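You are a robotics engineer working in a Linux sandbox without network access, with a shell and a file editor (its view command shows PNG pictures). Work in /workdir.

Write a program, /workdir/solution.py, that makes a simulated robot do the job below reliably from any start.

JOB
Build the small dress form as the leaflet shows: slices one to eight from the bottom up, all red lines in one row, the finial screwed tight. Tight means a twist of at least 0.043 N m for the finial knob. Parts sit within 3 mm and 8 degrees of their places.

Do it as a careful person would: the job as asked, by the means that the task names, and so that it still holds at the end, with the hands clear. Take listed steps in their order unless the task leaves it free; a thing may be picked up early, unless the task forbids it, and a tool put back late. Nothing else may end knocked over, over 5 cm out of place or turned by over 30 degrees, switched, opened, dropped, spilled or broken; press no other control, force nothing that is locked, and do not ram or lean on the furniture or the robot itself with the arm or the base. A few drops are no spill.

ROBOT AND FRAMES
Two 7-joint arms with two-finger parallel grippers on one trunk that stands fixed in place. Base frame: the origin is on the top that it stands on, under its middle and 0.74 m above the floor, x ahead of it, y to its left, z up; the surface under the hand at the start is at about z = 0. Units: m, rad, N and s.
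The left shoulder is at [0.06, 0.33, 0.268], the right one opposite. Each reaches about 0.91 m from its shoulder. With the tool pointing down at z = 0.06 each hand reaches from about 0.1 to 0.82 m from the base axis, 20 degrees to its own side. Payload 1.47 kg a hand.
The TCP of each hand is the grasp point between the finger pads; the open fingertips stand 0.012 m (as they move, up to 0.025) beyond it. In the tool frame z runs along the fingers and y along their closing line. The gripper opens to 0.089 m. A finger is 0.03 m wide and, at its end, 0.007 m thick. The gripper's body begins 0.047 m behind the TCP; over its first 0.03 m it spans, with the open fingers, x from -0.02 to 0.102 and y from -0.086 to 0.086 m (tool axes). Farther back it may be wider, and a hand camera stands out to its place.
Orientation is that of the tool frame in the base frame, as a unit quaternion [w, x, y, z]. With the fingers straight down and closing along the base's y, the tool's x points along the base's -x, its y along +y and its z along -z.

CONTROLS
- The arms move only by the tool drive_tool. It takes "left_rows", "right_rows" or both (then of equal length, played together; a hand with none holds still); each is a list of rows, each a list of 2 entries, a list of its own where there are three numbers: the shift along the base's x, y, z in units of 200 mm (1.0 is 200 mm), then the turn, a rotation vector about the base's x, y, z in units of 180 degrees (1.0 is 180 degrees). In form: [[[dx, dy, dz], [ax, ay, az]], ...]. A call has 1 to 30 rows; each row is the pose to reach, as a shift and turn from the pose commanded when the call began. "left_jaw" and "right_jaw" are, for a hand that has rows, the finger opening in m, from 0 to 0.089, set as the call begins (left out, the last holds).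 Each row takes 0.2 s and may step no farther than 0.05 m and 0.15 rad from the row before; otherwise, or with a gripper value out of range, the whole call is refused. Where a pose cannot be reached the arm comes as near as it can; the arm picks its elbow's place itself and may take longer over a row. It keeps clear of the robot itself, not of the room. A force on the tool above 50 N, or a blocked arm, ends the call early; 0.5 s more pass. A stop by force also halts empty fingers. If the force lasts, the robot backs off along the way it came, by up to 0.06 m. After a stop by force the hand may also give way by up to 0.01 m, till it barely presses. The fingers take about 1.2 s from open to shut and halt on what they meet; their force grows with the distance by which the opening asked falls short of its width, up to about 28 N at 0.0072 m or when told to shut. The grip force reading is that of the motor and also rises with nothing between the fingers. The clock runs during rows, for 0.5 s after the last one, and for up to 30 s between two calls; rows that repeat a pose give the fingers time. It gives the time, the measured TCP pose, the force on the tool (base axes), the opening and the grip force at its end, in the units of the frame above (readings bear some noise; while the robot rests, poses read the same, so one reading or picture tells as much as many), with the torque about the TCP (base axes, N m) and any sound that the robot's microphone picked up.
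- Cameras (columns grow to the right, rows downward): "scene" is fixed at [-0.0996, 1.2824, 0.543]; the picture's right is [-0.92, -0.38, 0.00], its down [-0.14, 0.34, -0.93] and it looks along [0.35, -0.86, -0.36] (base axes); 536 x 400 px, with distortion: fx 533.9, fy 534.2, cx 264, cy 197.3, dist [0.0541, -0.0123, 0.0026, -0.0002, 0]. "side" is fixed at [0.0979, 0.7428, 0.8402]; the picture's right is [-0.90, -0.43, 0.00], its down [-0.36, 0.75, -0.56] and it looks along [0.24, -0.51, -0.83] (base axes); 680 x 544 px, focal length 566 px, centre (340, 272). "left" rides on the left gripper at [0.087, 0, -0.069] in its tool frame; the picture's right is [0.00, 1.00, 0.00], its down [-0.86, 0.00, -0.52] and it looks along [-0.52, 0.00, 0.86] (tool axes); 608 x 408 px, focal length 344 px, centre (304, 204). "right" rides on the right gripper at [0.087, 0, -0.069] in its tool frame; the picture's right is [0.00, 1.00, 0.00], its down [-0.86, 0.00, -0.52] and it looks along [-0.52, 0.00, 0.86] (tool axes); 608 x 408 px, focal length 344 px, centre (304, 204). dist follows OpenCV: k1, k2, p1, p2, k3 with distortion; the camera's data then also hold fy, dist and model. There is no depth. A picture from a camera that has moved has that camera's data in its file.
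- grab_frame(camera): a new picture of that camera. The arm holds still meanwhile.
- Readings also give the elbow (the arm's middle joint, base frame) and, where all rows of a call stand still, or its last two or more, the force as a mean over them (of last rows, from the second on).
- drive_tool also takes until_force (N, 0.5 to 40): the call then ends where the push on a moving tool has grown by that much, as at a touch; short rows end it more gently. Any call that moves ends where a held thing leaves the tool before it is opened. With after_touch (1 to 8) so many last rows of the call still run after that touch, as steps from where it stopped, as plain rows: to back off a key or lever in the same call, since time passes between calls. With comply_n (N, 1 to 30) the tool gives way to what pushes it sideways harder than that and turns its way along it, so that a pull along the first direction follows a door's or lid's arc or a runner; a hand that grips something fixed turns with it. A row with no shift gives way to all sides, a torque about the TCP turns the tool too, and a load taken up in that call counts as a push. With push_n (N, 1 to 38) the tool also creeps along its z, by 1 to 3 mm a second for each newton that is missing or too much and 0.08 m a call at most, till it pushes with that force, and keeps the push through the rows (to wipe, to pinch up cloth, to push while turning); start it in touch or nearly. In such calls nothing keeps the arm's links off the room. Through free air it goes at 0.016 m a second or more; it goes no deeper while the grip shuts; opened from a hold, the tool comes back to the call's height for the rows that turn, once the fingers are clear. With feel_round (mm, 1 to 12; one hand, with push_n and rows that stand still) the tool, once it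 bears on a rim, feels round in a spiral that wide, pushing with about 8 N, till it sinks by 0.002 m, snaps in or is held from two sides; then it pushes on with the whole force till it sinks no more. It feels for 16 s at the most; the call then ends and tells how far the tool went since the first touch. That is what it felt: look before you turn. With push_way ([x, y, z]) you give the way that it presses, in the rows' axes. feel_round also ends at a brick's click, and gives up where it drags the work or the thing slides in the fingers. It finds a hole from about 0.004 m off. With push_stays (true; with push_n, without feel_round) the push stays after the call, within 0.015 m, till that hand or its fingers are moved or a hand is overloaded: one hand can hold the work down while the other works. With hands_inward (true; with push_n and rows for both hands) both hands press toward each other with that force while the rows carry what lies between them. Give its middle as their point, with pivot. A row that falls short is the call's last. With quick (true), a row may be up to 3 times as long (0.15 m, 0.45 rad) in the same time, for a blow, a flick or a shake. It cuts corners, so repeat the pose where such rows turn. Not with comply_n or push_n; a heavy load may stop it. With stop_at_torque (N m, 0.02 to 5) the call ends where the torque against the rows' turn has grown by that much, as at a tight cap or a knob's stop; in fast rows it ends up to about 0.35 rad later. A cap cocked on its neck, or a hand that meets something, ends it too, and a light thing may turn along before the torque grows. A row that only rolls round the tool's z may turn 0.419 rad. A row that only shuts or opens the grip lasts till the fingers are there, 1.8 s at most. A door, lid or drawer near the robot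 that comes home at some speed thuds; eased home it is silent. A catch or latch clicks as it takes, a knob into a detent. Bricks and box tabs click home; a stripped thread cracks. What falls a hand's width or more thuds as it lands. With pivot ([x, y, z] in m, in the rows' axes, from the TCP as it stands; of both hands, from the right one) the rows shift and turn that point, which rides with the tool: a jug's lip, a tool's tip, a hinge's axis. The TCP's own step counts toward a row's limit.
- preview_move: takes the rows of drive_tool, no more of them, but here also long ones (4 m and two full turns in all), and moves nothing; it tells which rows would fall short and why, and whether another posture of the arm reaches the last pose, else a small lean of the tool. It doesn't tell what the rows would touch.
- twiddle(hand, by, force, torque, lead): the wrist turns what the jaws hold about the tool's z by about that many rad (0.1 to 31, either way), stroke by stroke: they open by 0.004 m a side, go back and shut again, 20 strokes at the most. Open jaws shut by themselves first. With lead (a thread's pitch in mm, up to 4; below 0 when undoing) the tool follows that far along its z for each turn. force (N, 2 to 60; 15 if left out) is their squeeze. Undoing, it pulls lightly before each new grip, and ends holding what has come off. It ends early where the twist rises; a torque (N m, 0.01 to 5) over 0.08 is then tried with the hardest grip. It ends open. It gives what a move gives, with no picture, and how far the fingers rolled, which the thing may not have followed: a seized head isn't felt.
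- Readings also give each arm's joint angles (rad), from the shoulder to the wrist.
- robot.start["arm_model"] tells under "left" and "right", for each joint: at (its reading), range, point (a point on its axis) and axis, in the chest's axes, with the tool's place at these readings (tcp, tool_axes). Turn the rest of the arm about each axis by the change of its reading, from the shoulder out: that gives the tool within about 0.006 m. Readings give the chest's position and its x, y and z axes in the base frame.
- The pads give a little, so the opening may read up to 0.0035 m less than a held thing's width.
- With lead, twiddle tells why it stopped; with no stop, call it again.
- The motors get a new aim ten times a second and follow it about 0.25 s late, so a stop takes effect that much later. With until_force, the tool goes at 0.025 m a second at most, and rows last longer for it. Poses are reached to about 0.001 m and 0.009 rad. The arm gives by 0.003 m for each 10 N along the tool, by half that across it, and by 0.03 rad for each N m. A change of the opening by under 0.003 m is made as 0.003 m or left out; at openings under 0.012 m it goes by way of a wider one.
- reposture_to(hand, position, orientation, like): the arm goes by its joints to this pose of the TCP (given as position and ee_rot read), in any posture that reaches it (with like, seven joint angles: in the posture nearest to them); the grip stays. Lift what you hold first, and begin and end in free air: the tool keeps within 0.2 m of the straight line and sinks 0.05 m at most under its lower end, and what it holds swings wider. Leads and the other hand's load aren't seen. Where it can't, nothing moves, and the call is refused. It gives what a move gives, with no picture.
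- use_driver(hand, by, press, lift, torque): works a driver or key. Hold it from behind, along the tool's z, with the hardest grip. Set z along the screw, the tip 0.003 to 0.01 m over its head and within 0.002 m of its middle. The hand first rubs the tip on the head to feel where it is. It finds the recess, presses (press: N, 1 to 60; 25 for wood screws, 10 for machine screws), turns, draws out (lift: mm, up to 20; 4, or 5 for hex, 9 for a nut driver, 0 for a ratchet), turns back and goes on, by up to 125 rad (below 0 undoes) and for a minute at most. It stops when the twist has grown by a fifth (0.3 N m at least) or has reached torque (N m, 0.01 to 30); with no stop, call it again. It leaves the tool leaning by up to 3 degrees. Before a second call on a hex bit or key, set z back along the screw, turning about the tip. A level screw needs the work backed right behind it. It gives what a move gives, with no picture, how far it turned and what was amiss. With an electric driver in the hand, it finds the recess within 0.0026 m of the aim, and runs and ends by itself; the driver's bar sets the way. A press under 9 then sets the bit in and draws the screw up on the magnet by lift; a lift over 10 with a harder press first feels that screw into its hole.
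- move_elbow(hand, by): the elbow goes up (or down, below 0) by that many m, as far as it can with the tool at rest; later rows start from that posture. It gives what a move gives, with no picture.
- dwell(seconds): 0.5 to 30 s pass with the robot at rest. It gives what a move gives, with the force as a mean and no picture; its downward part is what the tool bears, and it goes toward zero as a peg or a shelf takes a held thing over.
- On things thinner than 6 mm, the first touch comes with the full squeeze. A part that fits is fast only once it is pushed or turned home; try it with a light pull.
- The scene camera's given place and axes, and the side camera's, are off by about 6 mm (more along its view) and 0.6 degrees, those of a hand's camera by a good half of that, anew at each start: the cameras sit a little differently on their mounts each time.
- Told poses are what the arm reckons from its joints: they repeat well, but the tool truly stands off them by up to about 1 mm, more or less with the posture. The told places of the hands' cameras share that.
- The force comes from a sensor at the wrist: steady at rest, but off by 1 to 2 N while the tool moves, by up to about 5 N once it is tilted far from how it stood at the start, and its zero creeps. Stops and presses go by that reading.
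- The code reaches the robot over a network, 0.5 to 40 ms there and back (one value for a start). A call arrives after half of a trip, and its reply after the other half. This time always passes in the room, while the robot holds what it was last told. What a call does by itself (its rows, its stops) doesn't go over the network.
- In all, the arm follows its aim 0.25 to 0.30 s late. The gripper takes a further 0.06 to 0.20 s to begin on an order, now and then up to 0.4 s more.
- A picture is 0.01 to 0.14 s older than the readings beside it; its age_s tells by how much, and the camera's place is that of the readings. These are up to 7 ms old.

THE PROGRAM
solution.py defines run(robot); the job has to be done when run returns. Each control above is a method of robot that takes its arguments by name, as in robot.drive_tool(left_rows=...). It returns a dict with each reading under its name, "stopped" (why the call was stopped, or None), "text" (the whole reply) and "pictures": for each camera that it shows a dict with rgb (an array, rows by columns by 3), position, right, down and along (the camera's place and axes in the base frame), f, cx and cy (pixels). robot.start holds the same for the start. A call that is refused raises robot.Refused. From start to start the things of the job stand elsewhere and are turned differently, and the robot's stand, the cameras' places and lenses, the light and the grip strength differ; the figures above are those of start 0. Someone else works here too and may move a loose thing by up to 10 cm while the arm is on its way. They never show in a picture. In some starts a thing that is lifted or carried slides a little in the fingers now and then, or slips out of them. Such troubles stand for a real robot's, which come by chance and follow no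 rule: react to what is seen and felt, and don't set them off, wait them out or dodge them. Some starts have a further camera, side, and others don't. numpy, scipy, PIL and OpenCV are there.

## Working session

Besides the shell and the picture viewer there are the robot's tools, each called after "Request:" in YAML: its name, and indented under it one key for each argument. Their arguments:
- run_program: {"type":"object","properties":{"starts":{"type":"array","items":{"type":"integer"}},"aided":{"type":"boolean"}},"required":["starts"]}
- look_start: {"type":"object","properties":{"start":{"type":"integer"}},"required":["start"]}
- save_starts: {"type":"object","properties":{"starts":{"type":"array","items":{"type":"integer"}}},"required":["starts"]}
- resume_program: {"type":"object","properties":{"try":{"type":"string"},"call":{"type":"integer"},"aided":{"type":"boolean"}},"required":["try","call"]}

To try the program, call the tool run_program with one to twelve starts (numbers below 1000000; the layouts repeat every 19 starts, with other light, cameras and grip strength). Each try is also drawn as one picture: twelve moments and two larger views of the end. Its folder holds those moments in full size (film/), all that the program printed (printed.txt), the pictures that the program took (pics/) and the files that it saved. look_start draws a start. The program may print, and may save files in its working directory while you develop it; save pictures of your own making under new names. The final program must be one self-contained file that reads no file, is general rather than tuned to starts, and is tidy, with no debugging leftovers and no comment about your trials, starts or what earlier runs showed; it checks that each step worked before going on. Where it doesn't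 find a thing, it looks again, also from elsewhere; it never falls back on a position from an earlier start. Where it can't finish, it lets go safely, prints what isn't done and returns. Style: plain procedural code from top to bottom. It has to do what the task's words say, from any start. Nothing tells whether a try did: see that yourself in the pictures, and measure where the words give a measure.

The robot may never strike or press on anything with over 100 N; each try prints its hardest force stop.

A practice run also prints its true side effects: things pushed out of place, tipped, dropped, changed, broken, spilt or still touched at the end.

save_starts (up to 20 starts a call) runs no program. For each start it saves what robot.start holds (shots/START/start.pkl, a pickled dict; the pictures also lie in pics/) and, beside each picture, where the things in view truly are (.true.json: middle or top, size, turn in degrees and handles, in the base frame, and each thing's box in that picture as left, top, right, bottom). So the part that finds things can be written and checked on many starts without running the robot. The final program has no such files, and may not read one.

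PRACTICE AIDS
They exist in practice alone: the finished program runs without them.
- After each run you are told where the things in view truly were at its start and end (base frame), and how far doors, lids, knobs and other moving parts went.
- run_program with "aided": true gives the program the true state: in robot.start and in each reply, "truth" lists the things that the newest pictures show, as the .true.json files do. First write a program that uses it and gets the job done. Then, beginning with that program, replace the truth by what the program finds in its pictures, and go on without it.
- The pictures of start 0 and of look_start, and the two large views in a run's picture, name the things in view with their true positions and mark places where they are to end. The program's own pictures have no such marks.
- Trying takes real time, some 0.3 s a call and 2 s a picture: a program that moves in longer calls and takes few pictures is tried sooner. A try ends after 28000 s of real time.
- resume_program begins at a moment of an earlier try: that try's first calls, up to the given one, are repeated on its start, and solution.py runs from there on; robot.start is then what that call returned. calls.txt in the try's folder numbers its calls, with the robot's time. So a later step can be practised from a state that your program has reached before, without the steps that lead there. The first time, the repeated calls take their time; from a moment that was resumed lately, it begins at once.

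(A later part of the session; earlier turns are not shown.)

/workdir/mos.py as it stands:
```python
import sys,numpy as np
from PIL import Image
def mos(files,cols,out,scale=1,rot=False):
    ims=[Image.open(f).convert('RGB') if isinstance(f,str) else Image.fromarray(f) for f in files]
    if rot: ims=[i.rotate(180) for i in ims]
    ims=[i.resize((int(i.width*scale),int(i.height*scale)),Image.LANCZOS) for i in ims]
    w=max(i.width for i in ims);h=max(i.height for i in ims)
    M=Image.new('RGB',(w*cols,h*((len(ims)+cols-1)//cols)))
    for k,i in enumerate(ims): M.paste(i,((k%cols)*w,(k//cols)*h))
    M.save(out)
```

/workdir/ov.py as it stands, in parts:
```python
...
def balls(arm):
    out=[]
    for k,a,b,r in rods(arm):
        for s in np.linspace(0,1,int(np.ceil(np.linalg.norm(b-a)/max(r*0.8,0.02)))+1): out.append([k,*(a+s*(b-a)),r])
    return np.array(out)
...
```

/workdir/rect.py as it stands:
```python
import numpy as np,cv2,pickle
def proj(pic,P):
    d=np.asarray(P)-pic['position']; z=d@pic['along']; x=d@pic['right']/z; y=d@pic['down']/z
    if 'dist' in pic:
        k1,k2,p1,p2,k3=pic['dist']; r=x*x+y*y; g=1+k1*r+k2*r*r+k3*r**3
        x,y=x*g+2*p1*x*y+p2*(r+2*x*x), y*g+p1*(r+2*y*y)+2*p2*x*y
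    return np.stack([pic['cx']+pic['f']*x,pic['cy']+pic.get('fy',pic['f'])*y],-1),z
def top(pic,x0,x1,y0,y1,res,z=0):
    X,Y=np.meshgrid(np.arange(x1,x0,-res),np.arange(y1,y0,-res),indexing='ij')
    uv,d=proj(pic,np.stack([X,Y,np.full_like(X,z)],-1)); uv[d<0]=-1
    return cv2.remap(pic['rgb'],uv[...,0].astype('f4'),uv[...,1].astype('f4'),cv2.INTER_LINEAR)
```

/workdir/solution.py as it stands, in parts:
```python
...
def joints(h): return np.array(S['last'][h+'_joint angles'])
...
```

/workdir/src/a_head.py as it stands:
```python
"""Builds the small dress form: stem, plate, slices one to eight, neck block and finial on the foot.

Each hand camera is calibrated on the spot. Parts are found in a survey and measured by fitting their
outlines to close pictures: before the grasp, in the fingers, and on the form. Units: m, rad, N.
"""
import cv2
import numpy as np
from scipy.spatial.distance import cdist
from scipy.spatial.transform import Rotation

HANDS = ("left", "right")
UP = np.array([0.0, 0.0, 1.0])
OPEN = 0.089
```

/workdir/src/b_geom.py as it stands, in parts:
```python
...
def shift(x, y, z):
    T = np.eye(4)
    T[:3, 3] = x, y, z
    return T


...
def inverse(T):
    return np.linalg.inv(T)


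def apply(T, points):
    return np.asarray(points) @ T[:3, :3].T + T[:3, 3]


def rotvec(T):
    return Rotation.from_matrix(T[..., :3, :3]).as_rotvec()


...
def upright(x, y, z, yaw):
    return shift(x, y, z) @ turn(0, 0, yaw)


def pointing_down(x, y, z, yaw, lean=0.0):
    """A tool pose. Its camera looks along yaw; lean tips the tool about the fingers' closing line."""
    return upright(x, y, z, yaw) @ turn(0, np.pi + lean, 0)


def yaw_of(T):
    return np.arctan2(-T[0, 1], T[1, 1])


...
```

```bash
cd /workdir; python3 - <<'E'
s=open('/workdir/src/c_kin.py').read()
a=s.index('def clearance'); b=s.index('def other_hand')
s=s[:a]+'''def clearance(job, hand, Q, things, touching=False):
    """For each posture, how far the arm stays from the robot, the room and the given balls.

    When touching, the fingers and their load are left out, and the hand may come down to the table.
    """
    arm, room, other = job["arm"][hand], job["room"], job["arm"][other_hand(hand)]
    keep = ~arm["tip"] if touching else slice(None)
    centres, radii, link = ball_centres(arm, Q)[:, keep], arm["balls"][keep, 3], arm["link"][keep]
    inner, outer = link <= 2, link >= 5
    apart = np.linalg.norm(centres[:, inner, None] - centres[:, None, outer], axis=3)
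    own = (apart - radii[inner, None] - radii[outer]).min((1, 2))
    centres, radii = centres[:, link > 0], radii[link > 0]
    robot = np.column_stack([ball_centres(other, joints(job, other_hand(hand)))[0], other["balls"][:, 3]])
    x, y, z = centres.transpose(2, 0, 1)
    leaflet = np.maximum(0.81 * (room["leaflet"] - x) + 0.59 * z, room["leaflet"] - x)
    walls = np.minimum.reduce([y - room["right wall"], room["leaflet"] + 0.21 - x, leaflet,
                               np.maximum(room["left end"] - y, z - 0.13), z - (0.005 if touching else 0.04)])
    return np.minimum.reduce([own - 0.008, (walls - radii).min(1),
                              ball_gaps(centres, radii, robot) - 0.015,
                              ball_gaps(centres, radii, np.vstack([pedestal_balls(), things]))])


'''+s[b:]
s=s.replace('''                         ([0.05, 0, -0.105], [0.09, 0, -0.078], 0.025),
                         ([0, -0.042, -0.025], [0, 0.042, -0.025], 0.018),
                         ([0, -0.033, 0.004], [0, 0.033, 0.004], 0.018)]:''','''                         ([0.05, 0, -0.105], [0.09, 0, -0.078], 0.025),
                         ([0, -0.045, -0.02], [0, 0.045, -0.02], 0.02),
                         ([0, -0.04, 0.005], [0, 0.04, 0.005], 0.02),
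                         ([-0.025, 0, 0.012], [0.025, 0, 0.012], 0.026)]:''')
s=s.replace('''"link": balls[:, 0].astype(int), "balls": balls[:, 1:]}''','''"link": balls[:, 0].astype(int), "balls": balls[:, 1:],
            "tip": (balls[:, 0] == 7) & (apply(inverse(tool), balls[:, 1:4])[:, 2] > -0.03)}''')
open('/workdir/src/c_kin.py','w').write(s)
E
cat > src/d_move.py <<'E'

# ---------------------------------------------------------------- moving

def call(job, control, **arguments):
    reply = getattr(job["robot"], control)(**arguments)
    job["now"].update(reply)
    return reply


def tool_pose(job, hand):
    T = shift(*job["now"][hand + "_position"])
    T[:3, :3] = Rotation.from_quat(np.roll(job["now"][hand + "_ee_rot"], -1)).as_matrix()
    return T


def drive(job, hand, rows, **options):
    """Plays rows of (shift, rotation vector), both taken from where the hand is now."""
    rows = [[(np.asarray(move) / 0.2).tolist(), (np.asarray(spin) / np.pi).tolist()] for move, spin in rows]
    return call(job, "drive_tool", **{hand + "_rows": rows}, **options)


def rows_to(job, hand, goal, stride):
    here = tool_pose(job, hand)
    move, spin = (goal - here)[:3, 3], rotvec(goal @ inverse(here))
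    count = int(np.clip(np.ceil(max(np.linalg.norm(move) / stride, np.linalg.norm(spin) / 0.13)), 1, 30))
    return [(move * part, spin * part) for part in np.arange(1, count + 1) / count]


def glide(job, hand, goal, stride=0.025, **options):
    """A short straight move. True if the hand arrived."""
    reply = drive(job, hand, rows_to(job, hand, goal, stride), **options)
    return not reply["stopped"] and np.linalg.norm((goal - tool_pose(job, hand))[:3, 3]) < 0.004


def set_jaw(job, hand, width):
    drive(job, hand, [(np.zeros(3), np.zeros(3))], **{hand + "_jaw": float(np.clip(width, 0, OPEN))})


def form_balls(job):
    if job["form"] is None:
        return np.zeros((0, 4))
    base = job["form"][:3, 3] * [1, 1, 0]
    return ball_row(base, base + max(job["height"] - 0.03, 0) * UP, 0.05)


def postures(job, hand, goals, things, touching=False):
    """For each tool pose, the best joint angles and their clearance (negative where there are none)."""
    goals = np.array(goals)
    best, gaps = np.zeros((len(goals), 7)), np.full(len(goals), -1.0)
    for swivel in (0, 0.45, -0.45, 0.9, -0.9, 1.3, -1.3):
        todo = np.flatnonzero(gaps < 0.025)
        if len(todo) == 0:
            break
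        Q, valid = solve_joints(job["arm"][hand], goals[todo], swivel)
        valid &= np.abs(Q[:, 6]) < 2.8
        if valid.any():
            todo, Q = todo[valid], Q[valid]
            gap = clearance(job, hand, Q, things, touching)
            better = gap > gaps[todo] + 0.003
            best[todo[better]], gaps[todo[better]] = Q[better], gap[better]
    return best, gaps


def route(job, hand, start, end):
    """Postures that lead from start to end by straight joint moves, or None."""
    things = form_balls(job)
    need = np.minimum(0.02, clearance(job, hand, np.array([start, end]), things) - 0.003)

    def free(a, b, at_a=0.02, at_b=0.02):
        span = np.abs(a - b).max()
        part = np.linspace(0, 1, int(span / 0.05) + 2)
        wanted = np.minimum(0.02, np.minimum(at_a + 0.01 * span * part, at_b + 0.01 * span * (1 - part)))
        Q = a + part[:, None] * (b - a)
        return all(np.all(clearance(job, hand, Q[k::4], things) >= wanted[k::4]) for k in range(min(4, len(Q))))

    if free(start, end, *need):
        return [end]
    rng = np.random.default_rng(0)
    centres = np.array([start, end, (start + end) / 2])[rng.integers(0, 3, 900)]
    vias = centres + rng.normal(size=(900, 7)) * [0.4, 0.3, 0.3, 0.3, 0.2, 0.3, 0.6]
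    limits = job["arm"][hand]["range"]
    vias = np.clip(vias, limits[:, 0] + 0.1, limits[:, 1] - 0.1)
    vias = vias[tool_poses(job["arm"][hand], vias)[:, 2, 2] < -0.8]
    vias = vias[clearance(job, hand, vias, things) > 0.03]
    weight = np.array([1, 1.5, 1, 1.5, 1, 1, 0.2])
    length = [np.linalg.norm((vias - q) * weight, axis=1) for q in (start, end)]
    for via in vias[np.argsort(length[0] + length[1])[:40]]:
        if free(start, via, at_a=need[0]) and free(via, end, at_b=need[1]):
            return [via, end]
    firsts = [via for via in vias[np.argsort(length[0])[:40]] if free(start, via, at_a=need[0])]
    lasts = [via for via in vias[np.argsort(length[1])[:40]] if free(via, end, at_b=need[1])]
    pairs = sorted(((a, b) for a in firsts for b in lasts), key=lambda p: np.linalg.norm((p[0] - p[1]) * weight))
    for a, b in pairs[::max(1, len(pairs) // 80)]:
        if free(a, b):
            return [a, b, end]
    return None


def travel(job, hand, goal, posture=None):
    """A long move through free air. True if the hand arrived."""
    if posture is None:
        (posture,), (gap,) = postures(job, hand, [goal], form_balls(job))
        if gap < 0.002:
            return False
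    path = route(job, hand, joints(job, hand), posture)
    if path is None:
        return False
    for Q, T in zip(path, [*tool_poses(job["arm"][hand], np.array(path))[:-1], goal]):
        quaternion = np.roll(Rotation.from_matrix(T[:3, :3]).as_quat(), 1)
        try:
            reply = call(job, "reposture_to", hand=hand, position=T[:3, 3].tolist(),
                         orientation=quaternion.tolist(), like=Q.tolist())
        except job["robot"].Refused:
            return False
        if reply["stopped"]:
            return False
    return np.linalg.norm((goal - tool_pose(job, hand))[:3, 3]) < 0.004

E
cat > src/z_dbg.py <<'E'

import pickle, time
LOG=[]
STD=('time','left_','right_','chest','left joints','right joints')
def call(job, control, **arguments):
    try:
        reply = getattr(job["robot"], control)(**arguments)
    except job["robot"].Refused as e:
        print('   ! refused',control,str(e)[:300]); raise
    job["now"].update(reply)
    job['n']=job.get('n',0)+1
    ex=[l for l in reply['text'].split('\n') if not l.startswith(STD) and l!='taken']
    if (ex or reply['stopped']) and not (control=='preview_move' and 'short' not in reply['text']): print('   !',job['n'],control,reply['stopped'],'|'.join(ex)[:260])
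    if control=='grab_frame':
        c=arguments['camera']
        LOG.append({'n':job['n'],'tag':job.get('tag',''),'cam':c,'pic':reply['pictures'][c],'read':{k:v for k,v in job['now'].items() if k not in('pictures','arm_model','text')}})
    return reply
def status(job,h,tag=''):
    r=job['now']; T=tool_pose(job,h)
    print(tag,h,'t%.1f'%r['time'],(T[:3,3]*1000).round(1),'yaw %.1f'%np.degrees(yaw_of(T)),'F',r[h+'_wrist_force'],'M',r[h+'_moment'],'w',r[h+'_grip_width'],r[h+'_gripper_force'])
def savelog():
    for l in LOG:
        if not isinstance(l['pic']['rgb'],bytes): l['pic']={**l['pic'],'rgb':cv2.imencode('.png',l['pic']['rgb'])[1].tobytes()}
    pickle.dump(LOG,open('log.pkl','wb'))
ORDER=['turned stem','oval plate','thigh slice','hip slice','high hip slice','waist slice','midriff slice','bust slice','chest slice','shoulder slice','neck block','finial knob']
def aided_job(robot):
    T={t['name']:t for t in robot.start['truth']}; fc=T['dress form foot']['centre']
    job={'robot':robot,'arm':{h:build_arm(robot.start,h) for h in HANDS},'now':dict(robot.start),'form':upright(fc[0],fc[1],0,np.radians(T['dress form foot']['yaw'])),'height':0.03,
         'room':{'leaflet':T['dress form leaflet']['centre'][0]-0.105,'right wall':fc[1]-0.70,'left end':fc[1]+0.45}}
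    return job,T
def park(job,h):
    return travel(job,h,pointing_down(0.36,job['form'][1,3]+(0.42 if h=='left' else -0.42),0.3,np.pi))
def snap(job,c,tag):
    job['tag']=tag; return call(job,'grab_frame',camera=c)
E
cat > ex5.py <<'E'
def run(robot):
    job,T=aided_job(robot)
    try:
        park(job,'left'); park(job,'right')
        for h,names in (('left',['dress form foot','oval plate','hip slice','waist slice','bust slice','shoulder slice','neck block']),('right',['dress form foot','turned stem','thigh slice','high hip slice','midriff slice','chest slice','finial knob'])):
            for n in names:
                c=np.array(T[n]['centre']); k=0
                views=[(y,0.0,0.075) for y in (-150,-75,0,75,150)]+[(y,0.5,0.06) for y in (-120,120)]+[(y,-0.5,0.11) for y in (-100,-10,100,180)]
                G=[pointing_down(*c,np.radians(y),l)@shift(0,0,-d) for y,l,d in views]
                job['room']['x']=0
                Q,g=postures(job,h,G,form_balls(job),touching=True)
                for i in np.argsort(Q[:,6]*(1 if joints(job,h)[6]<0 else -1)):
                    if g[i]>0.012 and travel(job,h,G[i],Q[i]): snap(job,h,n); k+=1
                print(h,n,k)
            if h=='left':
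                for G in (pointing_down(0.24,0.0,0.12,np.pi,-0.4),pointing_down(0.17,0.13,0.12,-2.3,-0.4),pointing_down(0.17,-0.12,0.14,2.3,-0.4),pointing_down(0.17,0.02,0.3,np.pi,0.2)):
                    if travel(job,h,G): snap(job,h,'ped')
                for y in (0,np.pi/2,np.pi,-np.pi/2):
                    travel(job,'right',pointing_down(0.36,-0.15,0.2,y+0.4*(y==0)))
                    if travel(job,h,pointing_down(0.36,0.10,0.33,-np.pi/2,-0.9)): snap(job,h,'hand')
                park(job,'right')
            park(job,h)
    finally: savelog()
E
cat src/a_head.py src/b_geom.py src/c_kin.py src/d_move.py src/z_dbg.py ex5.py > solution.py
```

```text
(no output)
```

Request:
run_program:
  starts: [12,4]
  aided: true

```text
start 12: the program ran to its end; ended at 354 s after 321 calls; force stops 0; side effects: none; picture: runs/006_start12/film.png
truly, at the start (base frame, m): dress form foot middle [0.351, 0.104, 0.015], turned -163.0 degrees; turned stem middle [0.138, -0.04, 0.018], turned -145.0 degrees; oval plate middle [0.272, 0.273, 0.016], turned -90.0 degrees; thigh slice middle [0.282, -0.101, 0.019], turned -74.0 degrees; hip slice middle [0.445, 0.397, 0.019], turned -97.0 degrees; high hip slice middle [0.444, -0.177, 0.019], turned -81.0 degrees; waist slice middle [0.361, 0.248, 0.019], turned -25.0 degrees; midriff slice middle [0.354, -0.209, 0.019], turned -152.0 degrees; bust slice middle [0.266, 0.398, 0.019], turned -99.0 degrees; chest slice middle [0.438, -0.053, 0.019], turned -88.0 degrees; shoulder slice middle [0.356, 0.397, 0.019], turned -82.0 degrees; neck block middle [0.442, 0.307, 0.018], turned -44.0 degrees; finial knob middle [0.436, -0.264, 0.011], turned 54.0 degrees; dress form leaflet middle [0.616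, 0.084, 0.133], turned -87.0 degrees; slice tray middle [0.357, 0.335, 0.005], turned -90.0 degrees; stem tray middle [0.357, -0.115, 0.005], turned -90.0 degrees
truly, at the end (base frame, m): dress form foot middle [0.351, 0.104, 0.015], turned -163.0 degrees; turned stem middle [0.138, -0.04, 0.018], turned -145.0 degrees; oval plate middle [0.272, 0.273, 0.016], turned -90.0 degrees; thigh slice middle [0.282, -0.101, 0.019], turned -74.0 degrees; hip slice middle [0.445, 0.397, 0.019], turned -97.0 degrees; high hip slice middle [0.444, -0.177, 0.019], turned -81.0 degrees; waist slice middle [0.361, 0.248, 0.019], turned -25.0 degrees; midriff slice middle [0.354, -0.209, 0.019], turned -152.0 degrees; bust slice middle [0.266, 0.398, 0.019], turned -99.0 degrees; chest slice middle [0.438, -0.053, 0.019], turned -88.0 degrees; shoulder slice middle [0.356, 0.397, 0.019], turned -82.0 degrees; neck block middle [0.442, 0.307, 0.018], turned -44.0 degrees; finial knob middle [0.436, -0.264, 0.011], turned 54.0 degrees; yellow t-shirt middle [0.341, 0.657, 0.032], its own corners (two of the hem, then the upper outer ends) [[0.337, 0.736, 0.001], [0.345, 0.664, 0.001], [0.243, 0.608, 0.001], [0.418, 0.712, 0.001]], the middle of its top edge [0.318, 0.573, 0.005], 20% lying open; slice tray middle [0.357, 0.335, 0.005], turned -90.0 degrees; stem tray middle [0.357, -0.115, 0.005], turned -90.0 degrees
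left dress form foot 11
left oval plate 9
left hip slice 7
left waist slice 10
left bust slice 7
left shoulder slice 8
left neck block 9
right dress form foot 11
right turned stem 5
right thigh slice 11
right high hip slice 10
right midriff slice 10
right chest slice 10
right finial knob 10

start 4: the program ran to its end; ended at 332 s after 310 calls; force stops 0; side effects: none; picture: runs/006_start4/film.png
truly, at the start (base frame, m): dress form foot middle [0.278, 0.213, 0.015], turned -135.0 degrees; turned stem middle [0.157, 0.067, 0.018], turned 121.0 degrees; oval plate middle [0.272, 0.373, 0.016], turned -90.0 degrees; thigh slice middle [0.359, 0.047, 0.019], turned -86.0 degrees; hip slice middle [0.445, 0.497, 0.019], turned -97.0 degrees; high hip slice middle [0.444, -0.077, 0.019], turned -81.0 degrees; waist slice middle [0.361, 0.345, 0.019], turned -105.0 degrees; midriff slice middle [0.32, -0.057, 0.019], turned 121.0 degrees; bust slice middle [0.161, 0.482, 0.013], turned -59.0 degrees; chest slice middle [0.438, 0.047, 0.019], turned -88.0 degrees; shoulder slice middle [0.356, 0.497, 0.019], turned -82.0 degrees; neck block middle [0.425, 0.366, 0.018], turned 154.0 degrees; finial knob middle [0.218, -0.162, 0.011], turned 57.0 degrees; yellow t-shirt middle [0.341, 0.757, 0.032], its own corners (two of the hem, then the upper outer ends) [[0.337, 0.836, 0.001], [0.345, 0.764, 0.001], [0.243, 0.708, 0.001], [0.418, 0.812, 0.001]], the middle of its top edge [0.318, 0.673, 0.005], 20% lying open; stem tray middle [0.357, -0.015, 0.005], turned -90.0 degrees; dress form leaflet middle [0.619, 0.255, 0.133], turned -94.0 degrees
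truly, at the end (base frame, m): dress form foot middle [0.278, 0.213, 0.015], turned -135.0 degrees; turned stem middle [0.157, 0.067, 0.018], turned 121.0 degrees; oval plate middle [0.272, 0.373, 0.016], turned -90.0 degrees; thigh slice middle [0.359, 0.047, 0.019], turned -86.0 degrees; hip slice middle [0.445, 0.497, 0.019], turned -97.0 degrees; high hip slice middle [0.444, -0.077, 0.019], turned -81.0 degrees; waist slice middle [0.361, 0.345, 0.019], turned -105.0 degrees; midriff slice middle [0.32, -0.057, 0.019], turned 121.0 degrees; bust slice middle [0.161, 0.482, 0.013], turned -59.0 degrees; chest slice middle [0.438, 0.047, 0.019], turned -88.0 degrees; shoulder slice middle [0.356, 0.497, 0.019], turned -82.0 degrees; neck block middle [0.425, 0.366, 0.018], turned 154.0 degrees; finial knob middle [0.218, -0.162, 0.011], turned 57.0 degrees; yellow t-shirt middle [0.341, 0.757, 0.032], its own corners (two of the hem, then the upper outer ends) [[0.337, 0.836, 0.001], [0.345, 0.764, 0.001], [0.243, 0.708, 0.001], [0.418, 0.812, 0.001]], the middle of its top edge [0.318, 0.673, 0.005], 20% lying open; stem tray middle [0.357, -0.015, 0.005], turned -90.0 degrees; slice tray middle [0.357, 0.435, 0.005], turned -90.0 degrees
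left dress form foot 9
left oval plate 9
left hip slice 9
left waist slice 10
left bust slice 3
left shoulder slice 10
left neck block 10
right dress form foot 8
right turned stem 6
right thigh slice 11
right high hip slice 10
right midriff slice 11
right chest slice 10
right finial knob 8
```

```bash
ls /workdir/runs
```

```text
002_start1
003_start1
004_start6
005_start4
006_start12
006_start4
```

```bash
cd /workdir; cat > dev.py <<'E'
import pickle,glob,os,sys,time,json
from mos import mos
from rect import proj
for _f in sorted(glob.glob('/workdir/src/[a-y]_*.py')): exec(compile(open(_f).read(),_f,'exec'))
def load(run):
    L=pickle.load(open(glob.glob(f'/workdir/runs/{run}*/log.pkl')[0],'rb'))
    for l in L:
        if isinstance(l['pic']['rgb'],bytes): l['pic']['rgb']=cv2.imdecode(np.frombuffer(l['pic']['rgb'],np.uint8),1)
    return L
def start_of(s): return pickle.load(open(f'/workdir/shots/{s%19}/start.pkl','rb'))
TRUTH=pickle.load(open('/workdir/truth0.pkl','rb'))
E
cat > t1.py <<'E'
from dev import *
L=load('006_start4')+load('006_start12'); st=start_of(4); arms={h:build_arm(st,h) for h in HANDS}
ims=[]
for l in L:
    if l['tag'] in('ped','hand') and len(ims)<9:
        im=l['pic']['rgb'].copy(); pic=l['pic']
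        if l['tag']=='ped':
            for z,col in((0.115,(255,0,0)),):
                for x in np.arange(-0.1,0.121,0.02):
                    for y in np.arange(-0.04,0.041,0.02):
                        uv,d=proj(pic,[x,y,z]); cv2.circle(im,tuple(int(v) for v in uv),2 if abs(x-0.1)<1e-3 or abs(x)<1e-3 else 1,col,-1)
            for z in(0,0.05):
                uv,d=proj(pic,np.array([[0.055*np.cos(a),0.055*np.sin(a),z] for a in np.linspace(0,6.3,40)])); cv2.polylines(im,[uv.astype(np.int32)],False,(0,255,0),1)
        else:
            C=ball_centres(arms['right'],np.array(l['read']['right_joint angles']))[0]
            for c,r in zip(C,arms['right']['balls'][:,3]):
                uv,z=proj(pic,c)
                if z>0.1: cv2.circle(im,tuple(int(x) for x in uv),int(pic['f']*r/z),(0,160,255),1,cv2.LINE_AA)
        ims.append(im)
mos(ims,3,'v/a.png')
E
python3 t1.py
```

```text
(no output)
```

View /workdir/v/a.png

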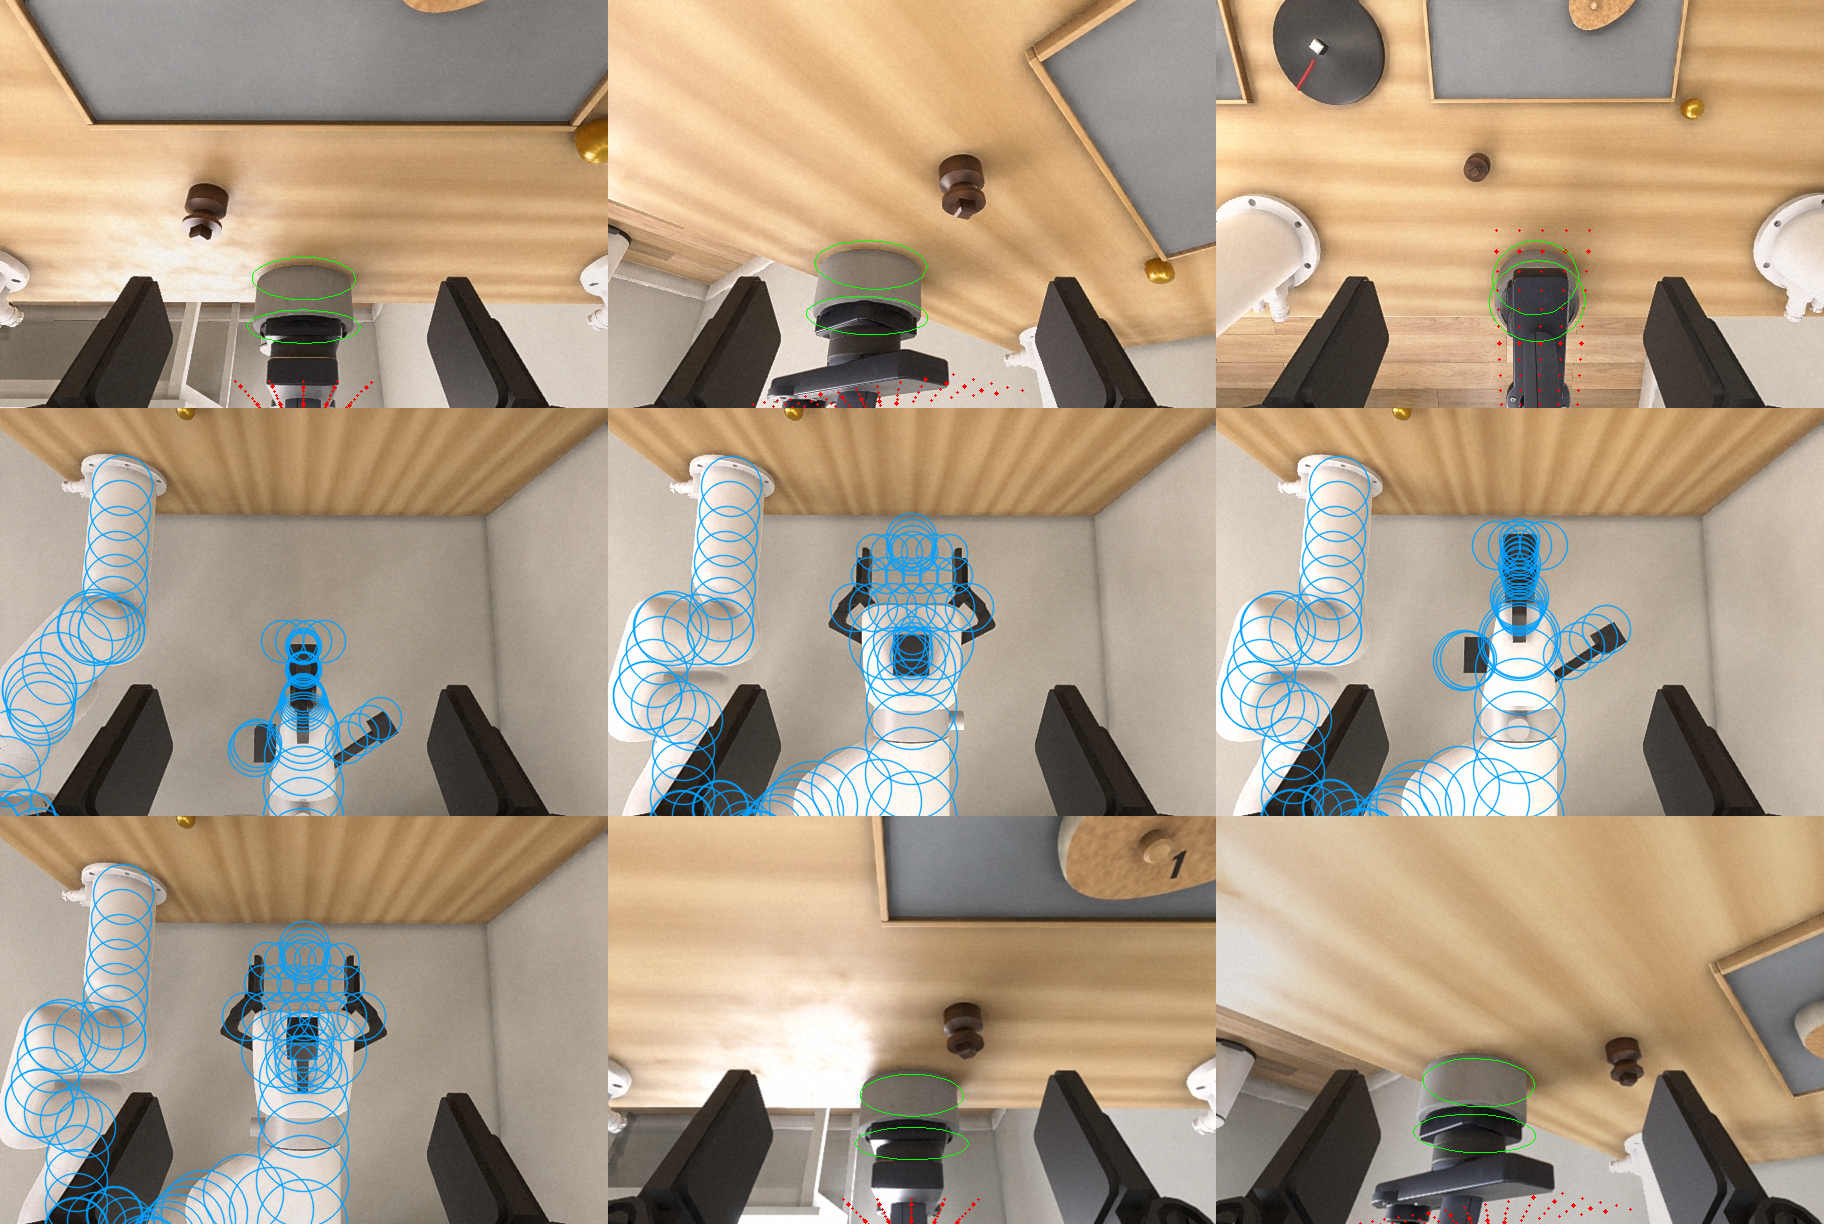

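```bash
cd /workdir; cat >> dev.py <<'E'
def crop(l,c,half,size=300):
    uv,z=proj(l['pic'],np.array(c,float)); r=half*l['pic']['f']/z
    M=np.array([[2*r/size,0,uv[0]-r],[0,2*r/size,uv[1]-r]])
    return cv2.warpAffine(l['pic']['rgb'],M,(size,size),flags=cv2.INTER_CUBIC|cv2.WARP_INVERSE_MAP)[::-1,::-1]
E
cat > t1.py <<'E'
from dev import *
L=load('006_start4'); T=TRUTH[4]; ims=[]
for n,half in(('turned stem',.026),('neck block',.022),('finial knob',.019),('shoulder slice',.05),('dress form foot',.06),('oval plate',.046)):
    ls=[l for l in L if l['tag']==n]; ls.sort(key=lambda l:l['pic']['along'][2])
    for i in np.linspace(0,len(ls)-1,6).round().astype(int): ims.append(crop(ls[i],T[n]['centre'],half,280))
mos(ims,6,'v/a.png')
E
python3 t1.py
```

```text
(no output)
```

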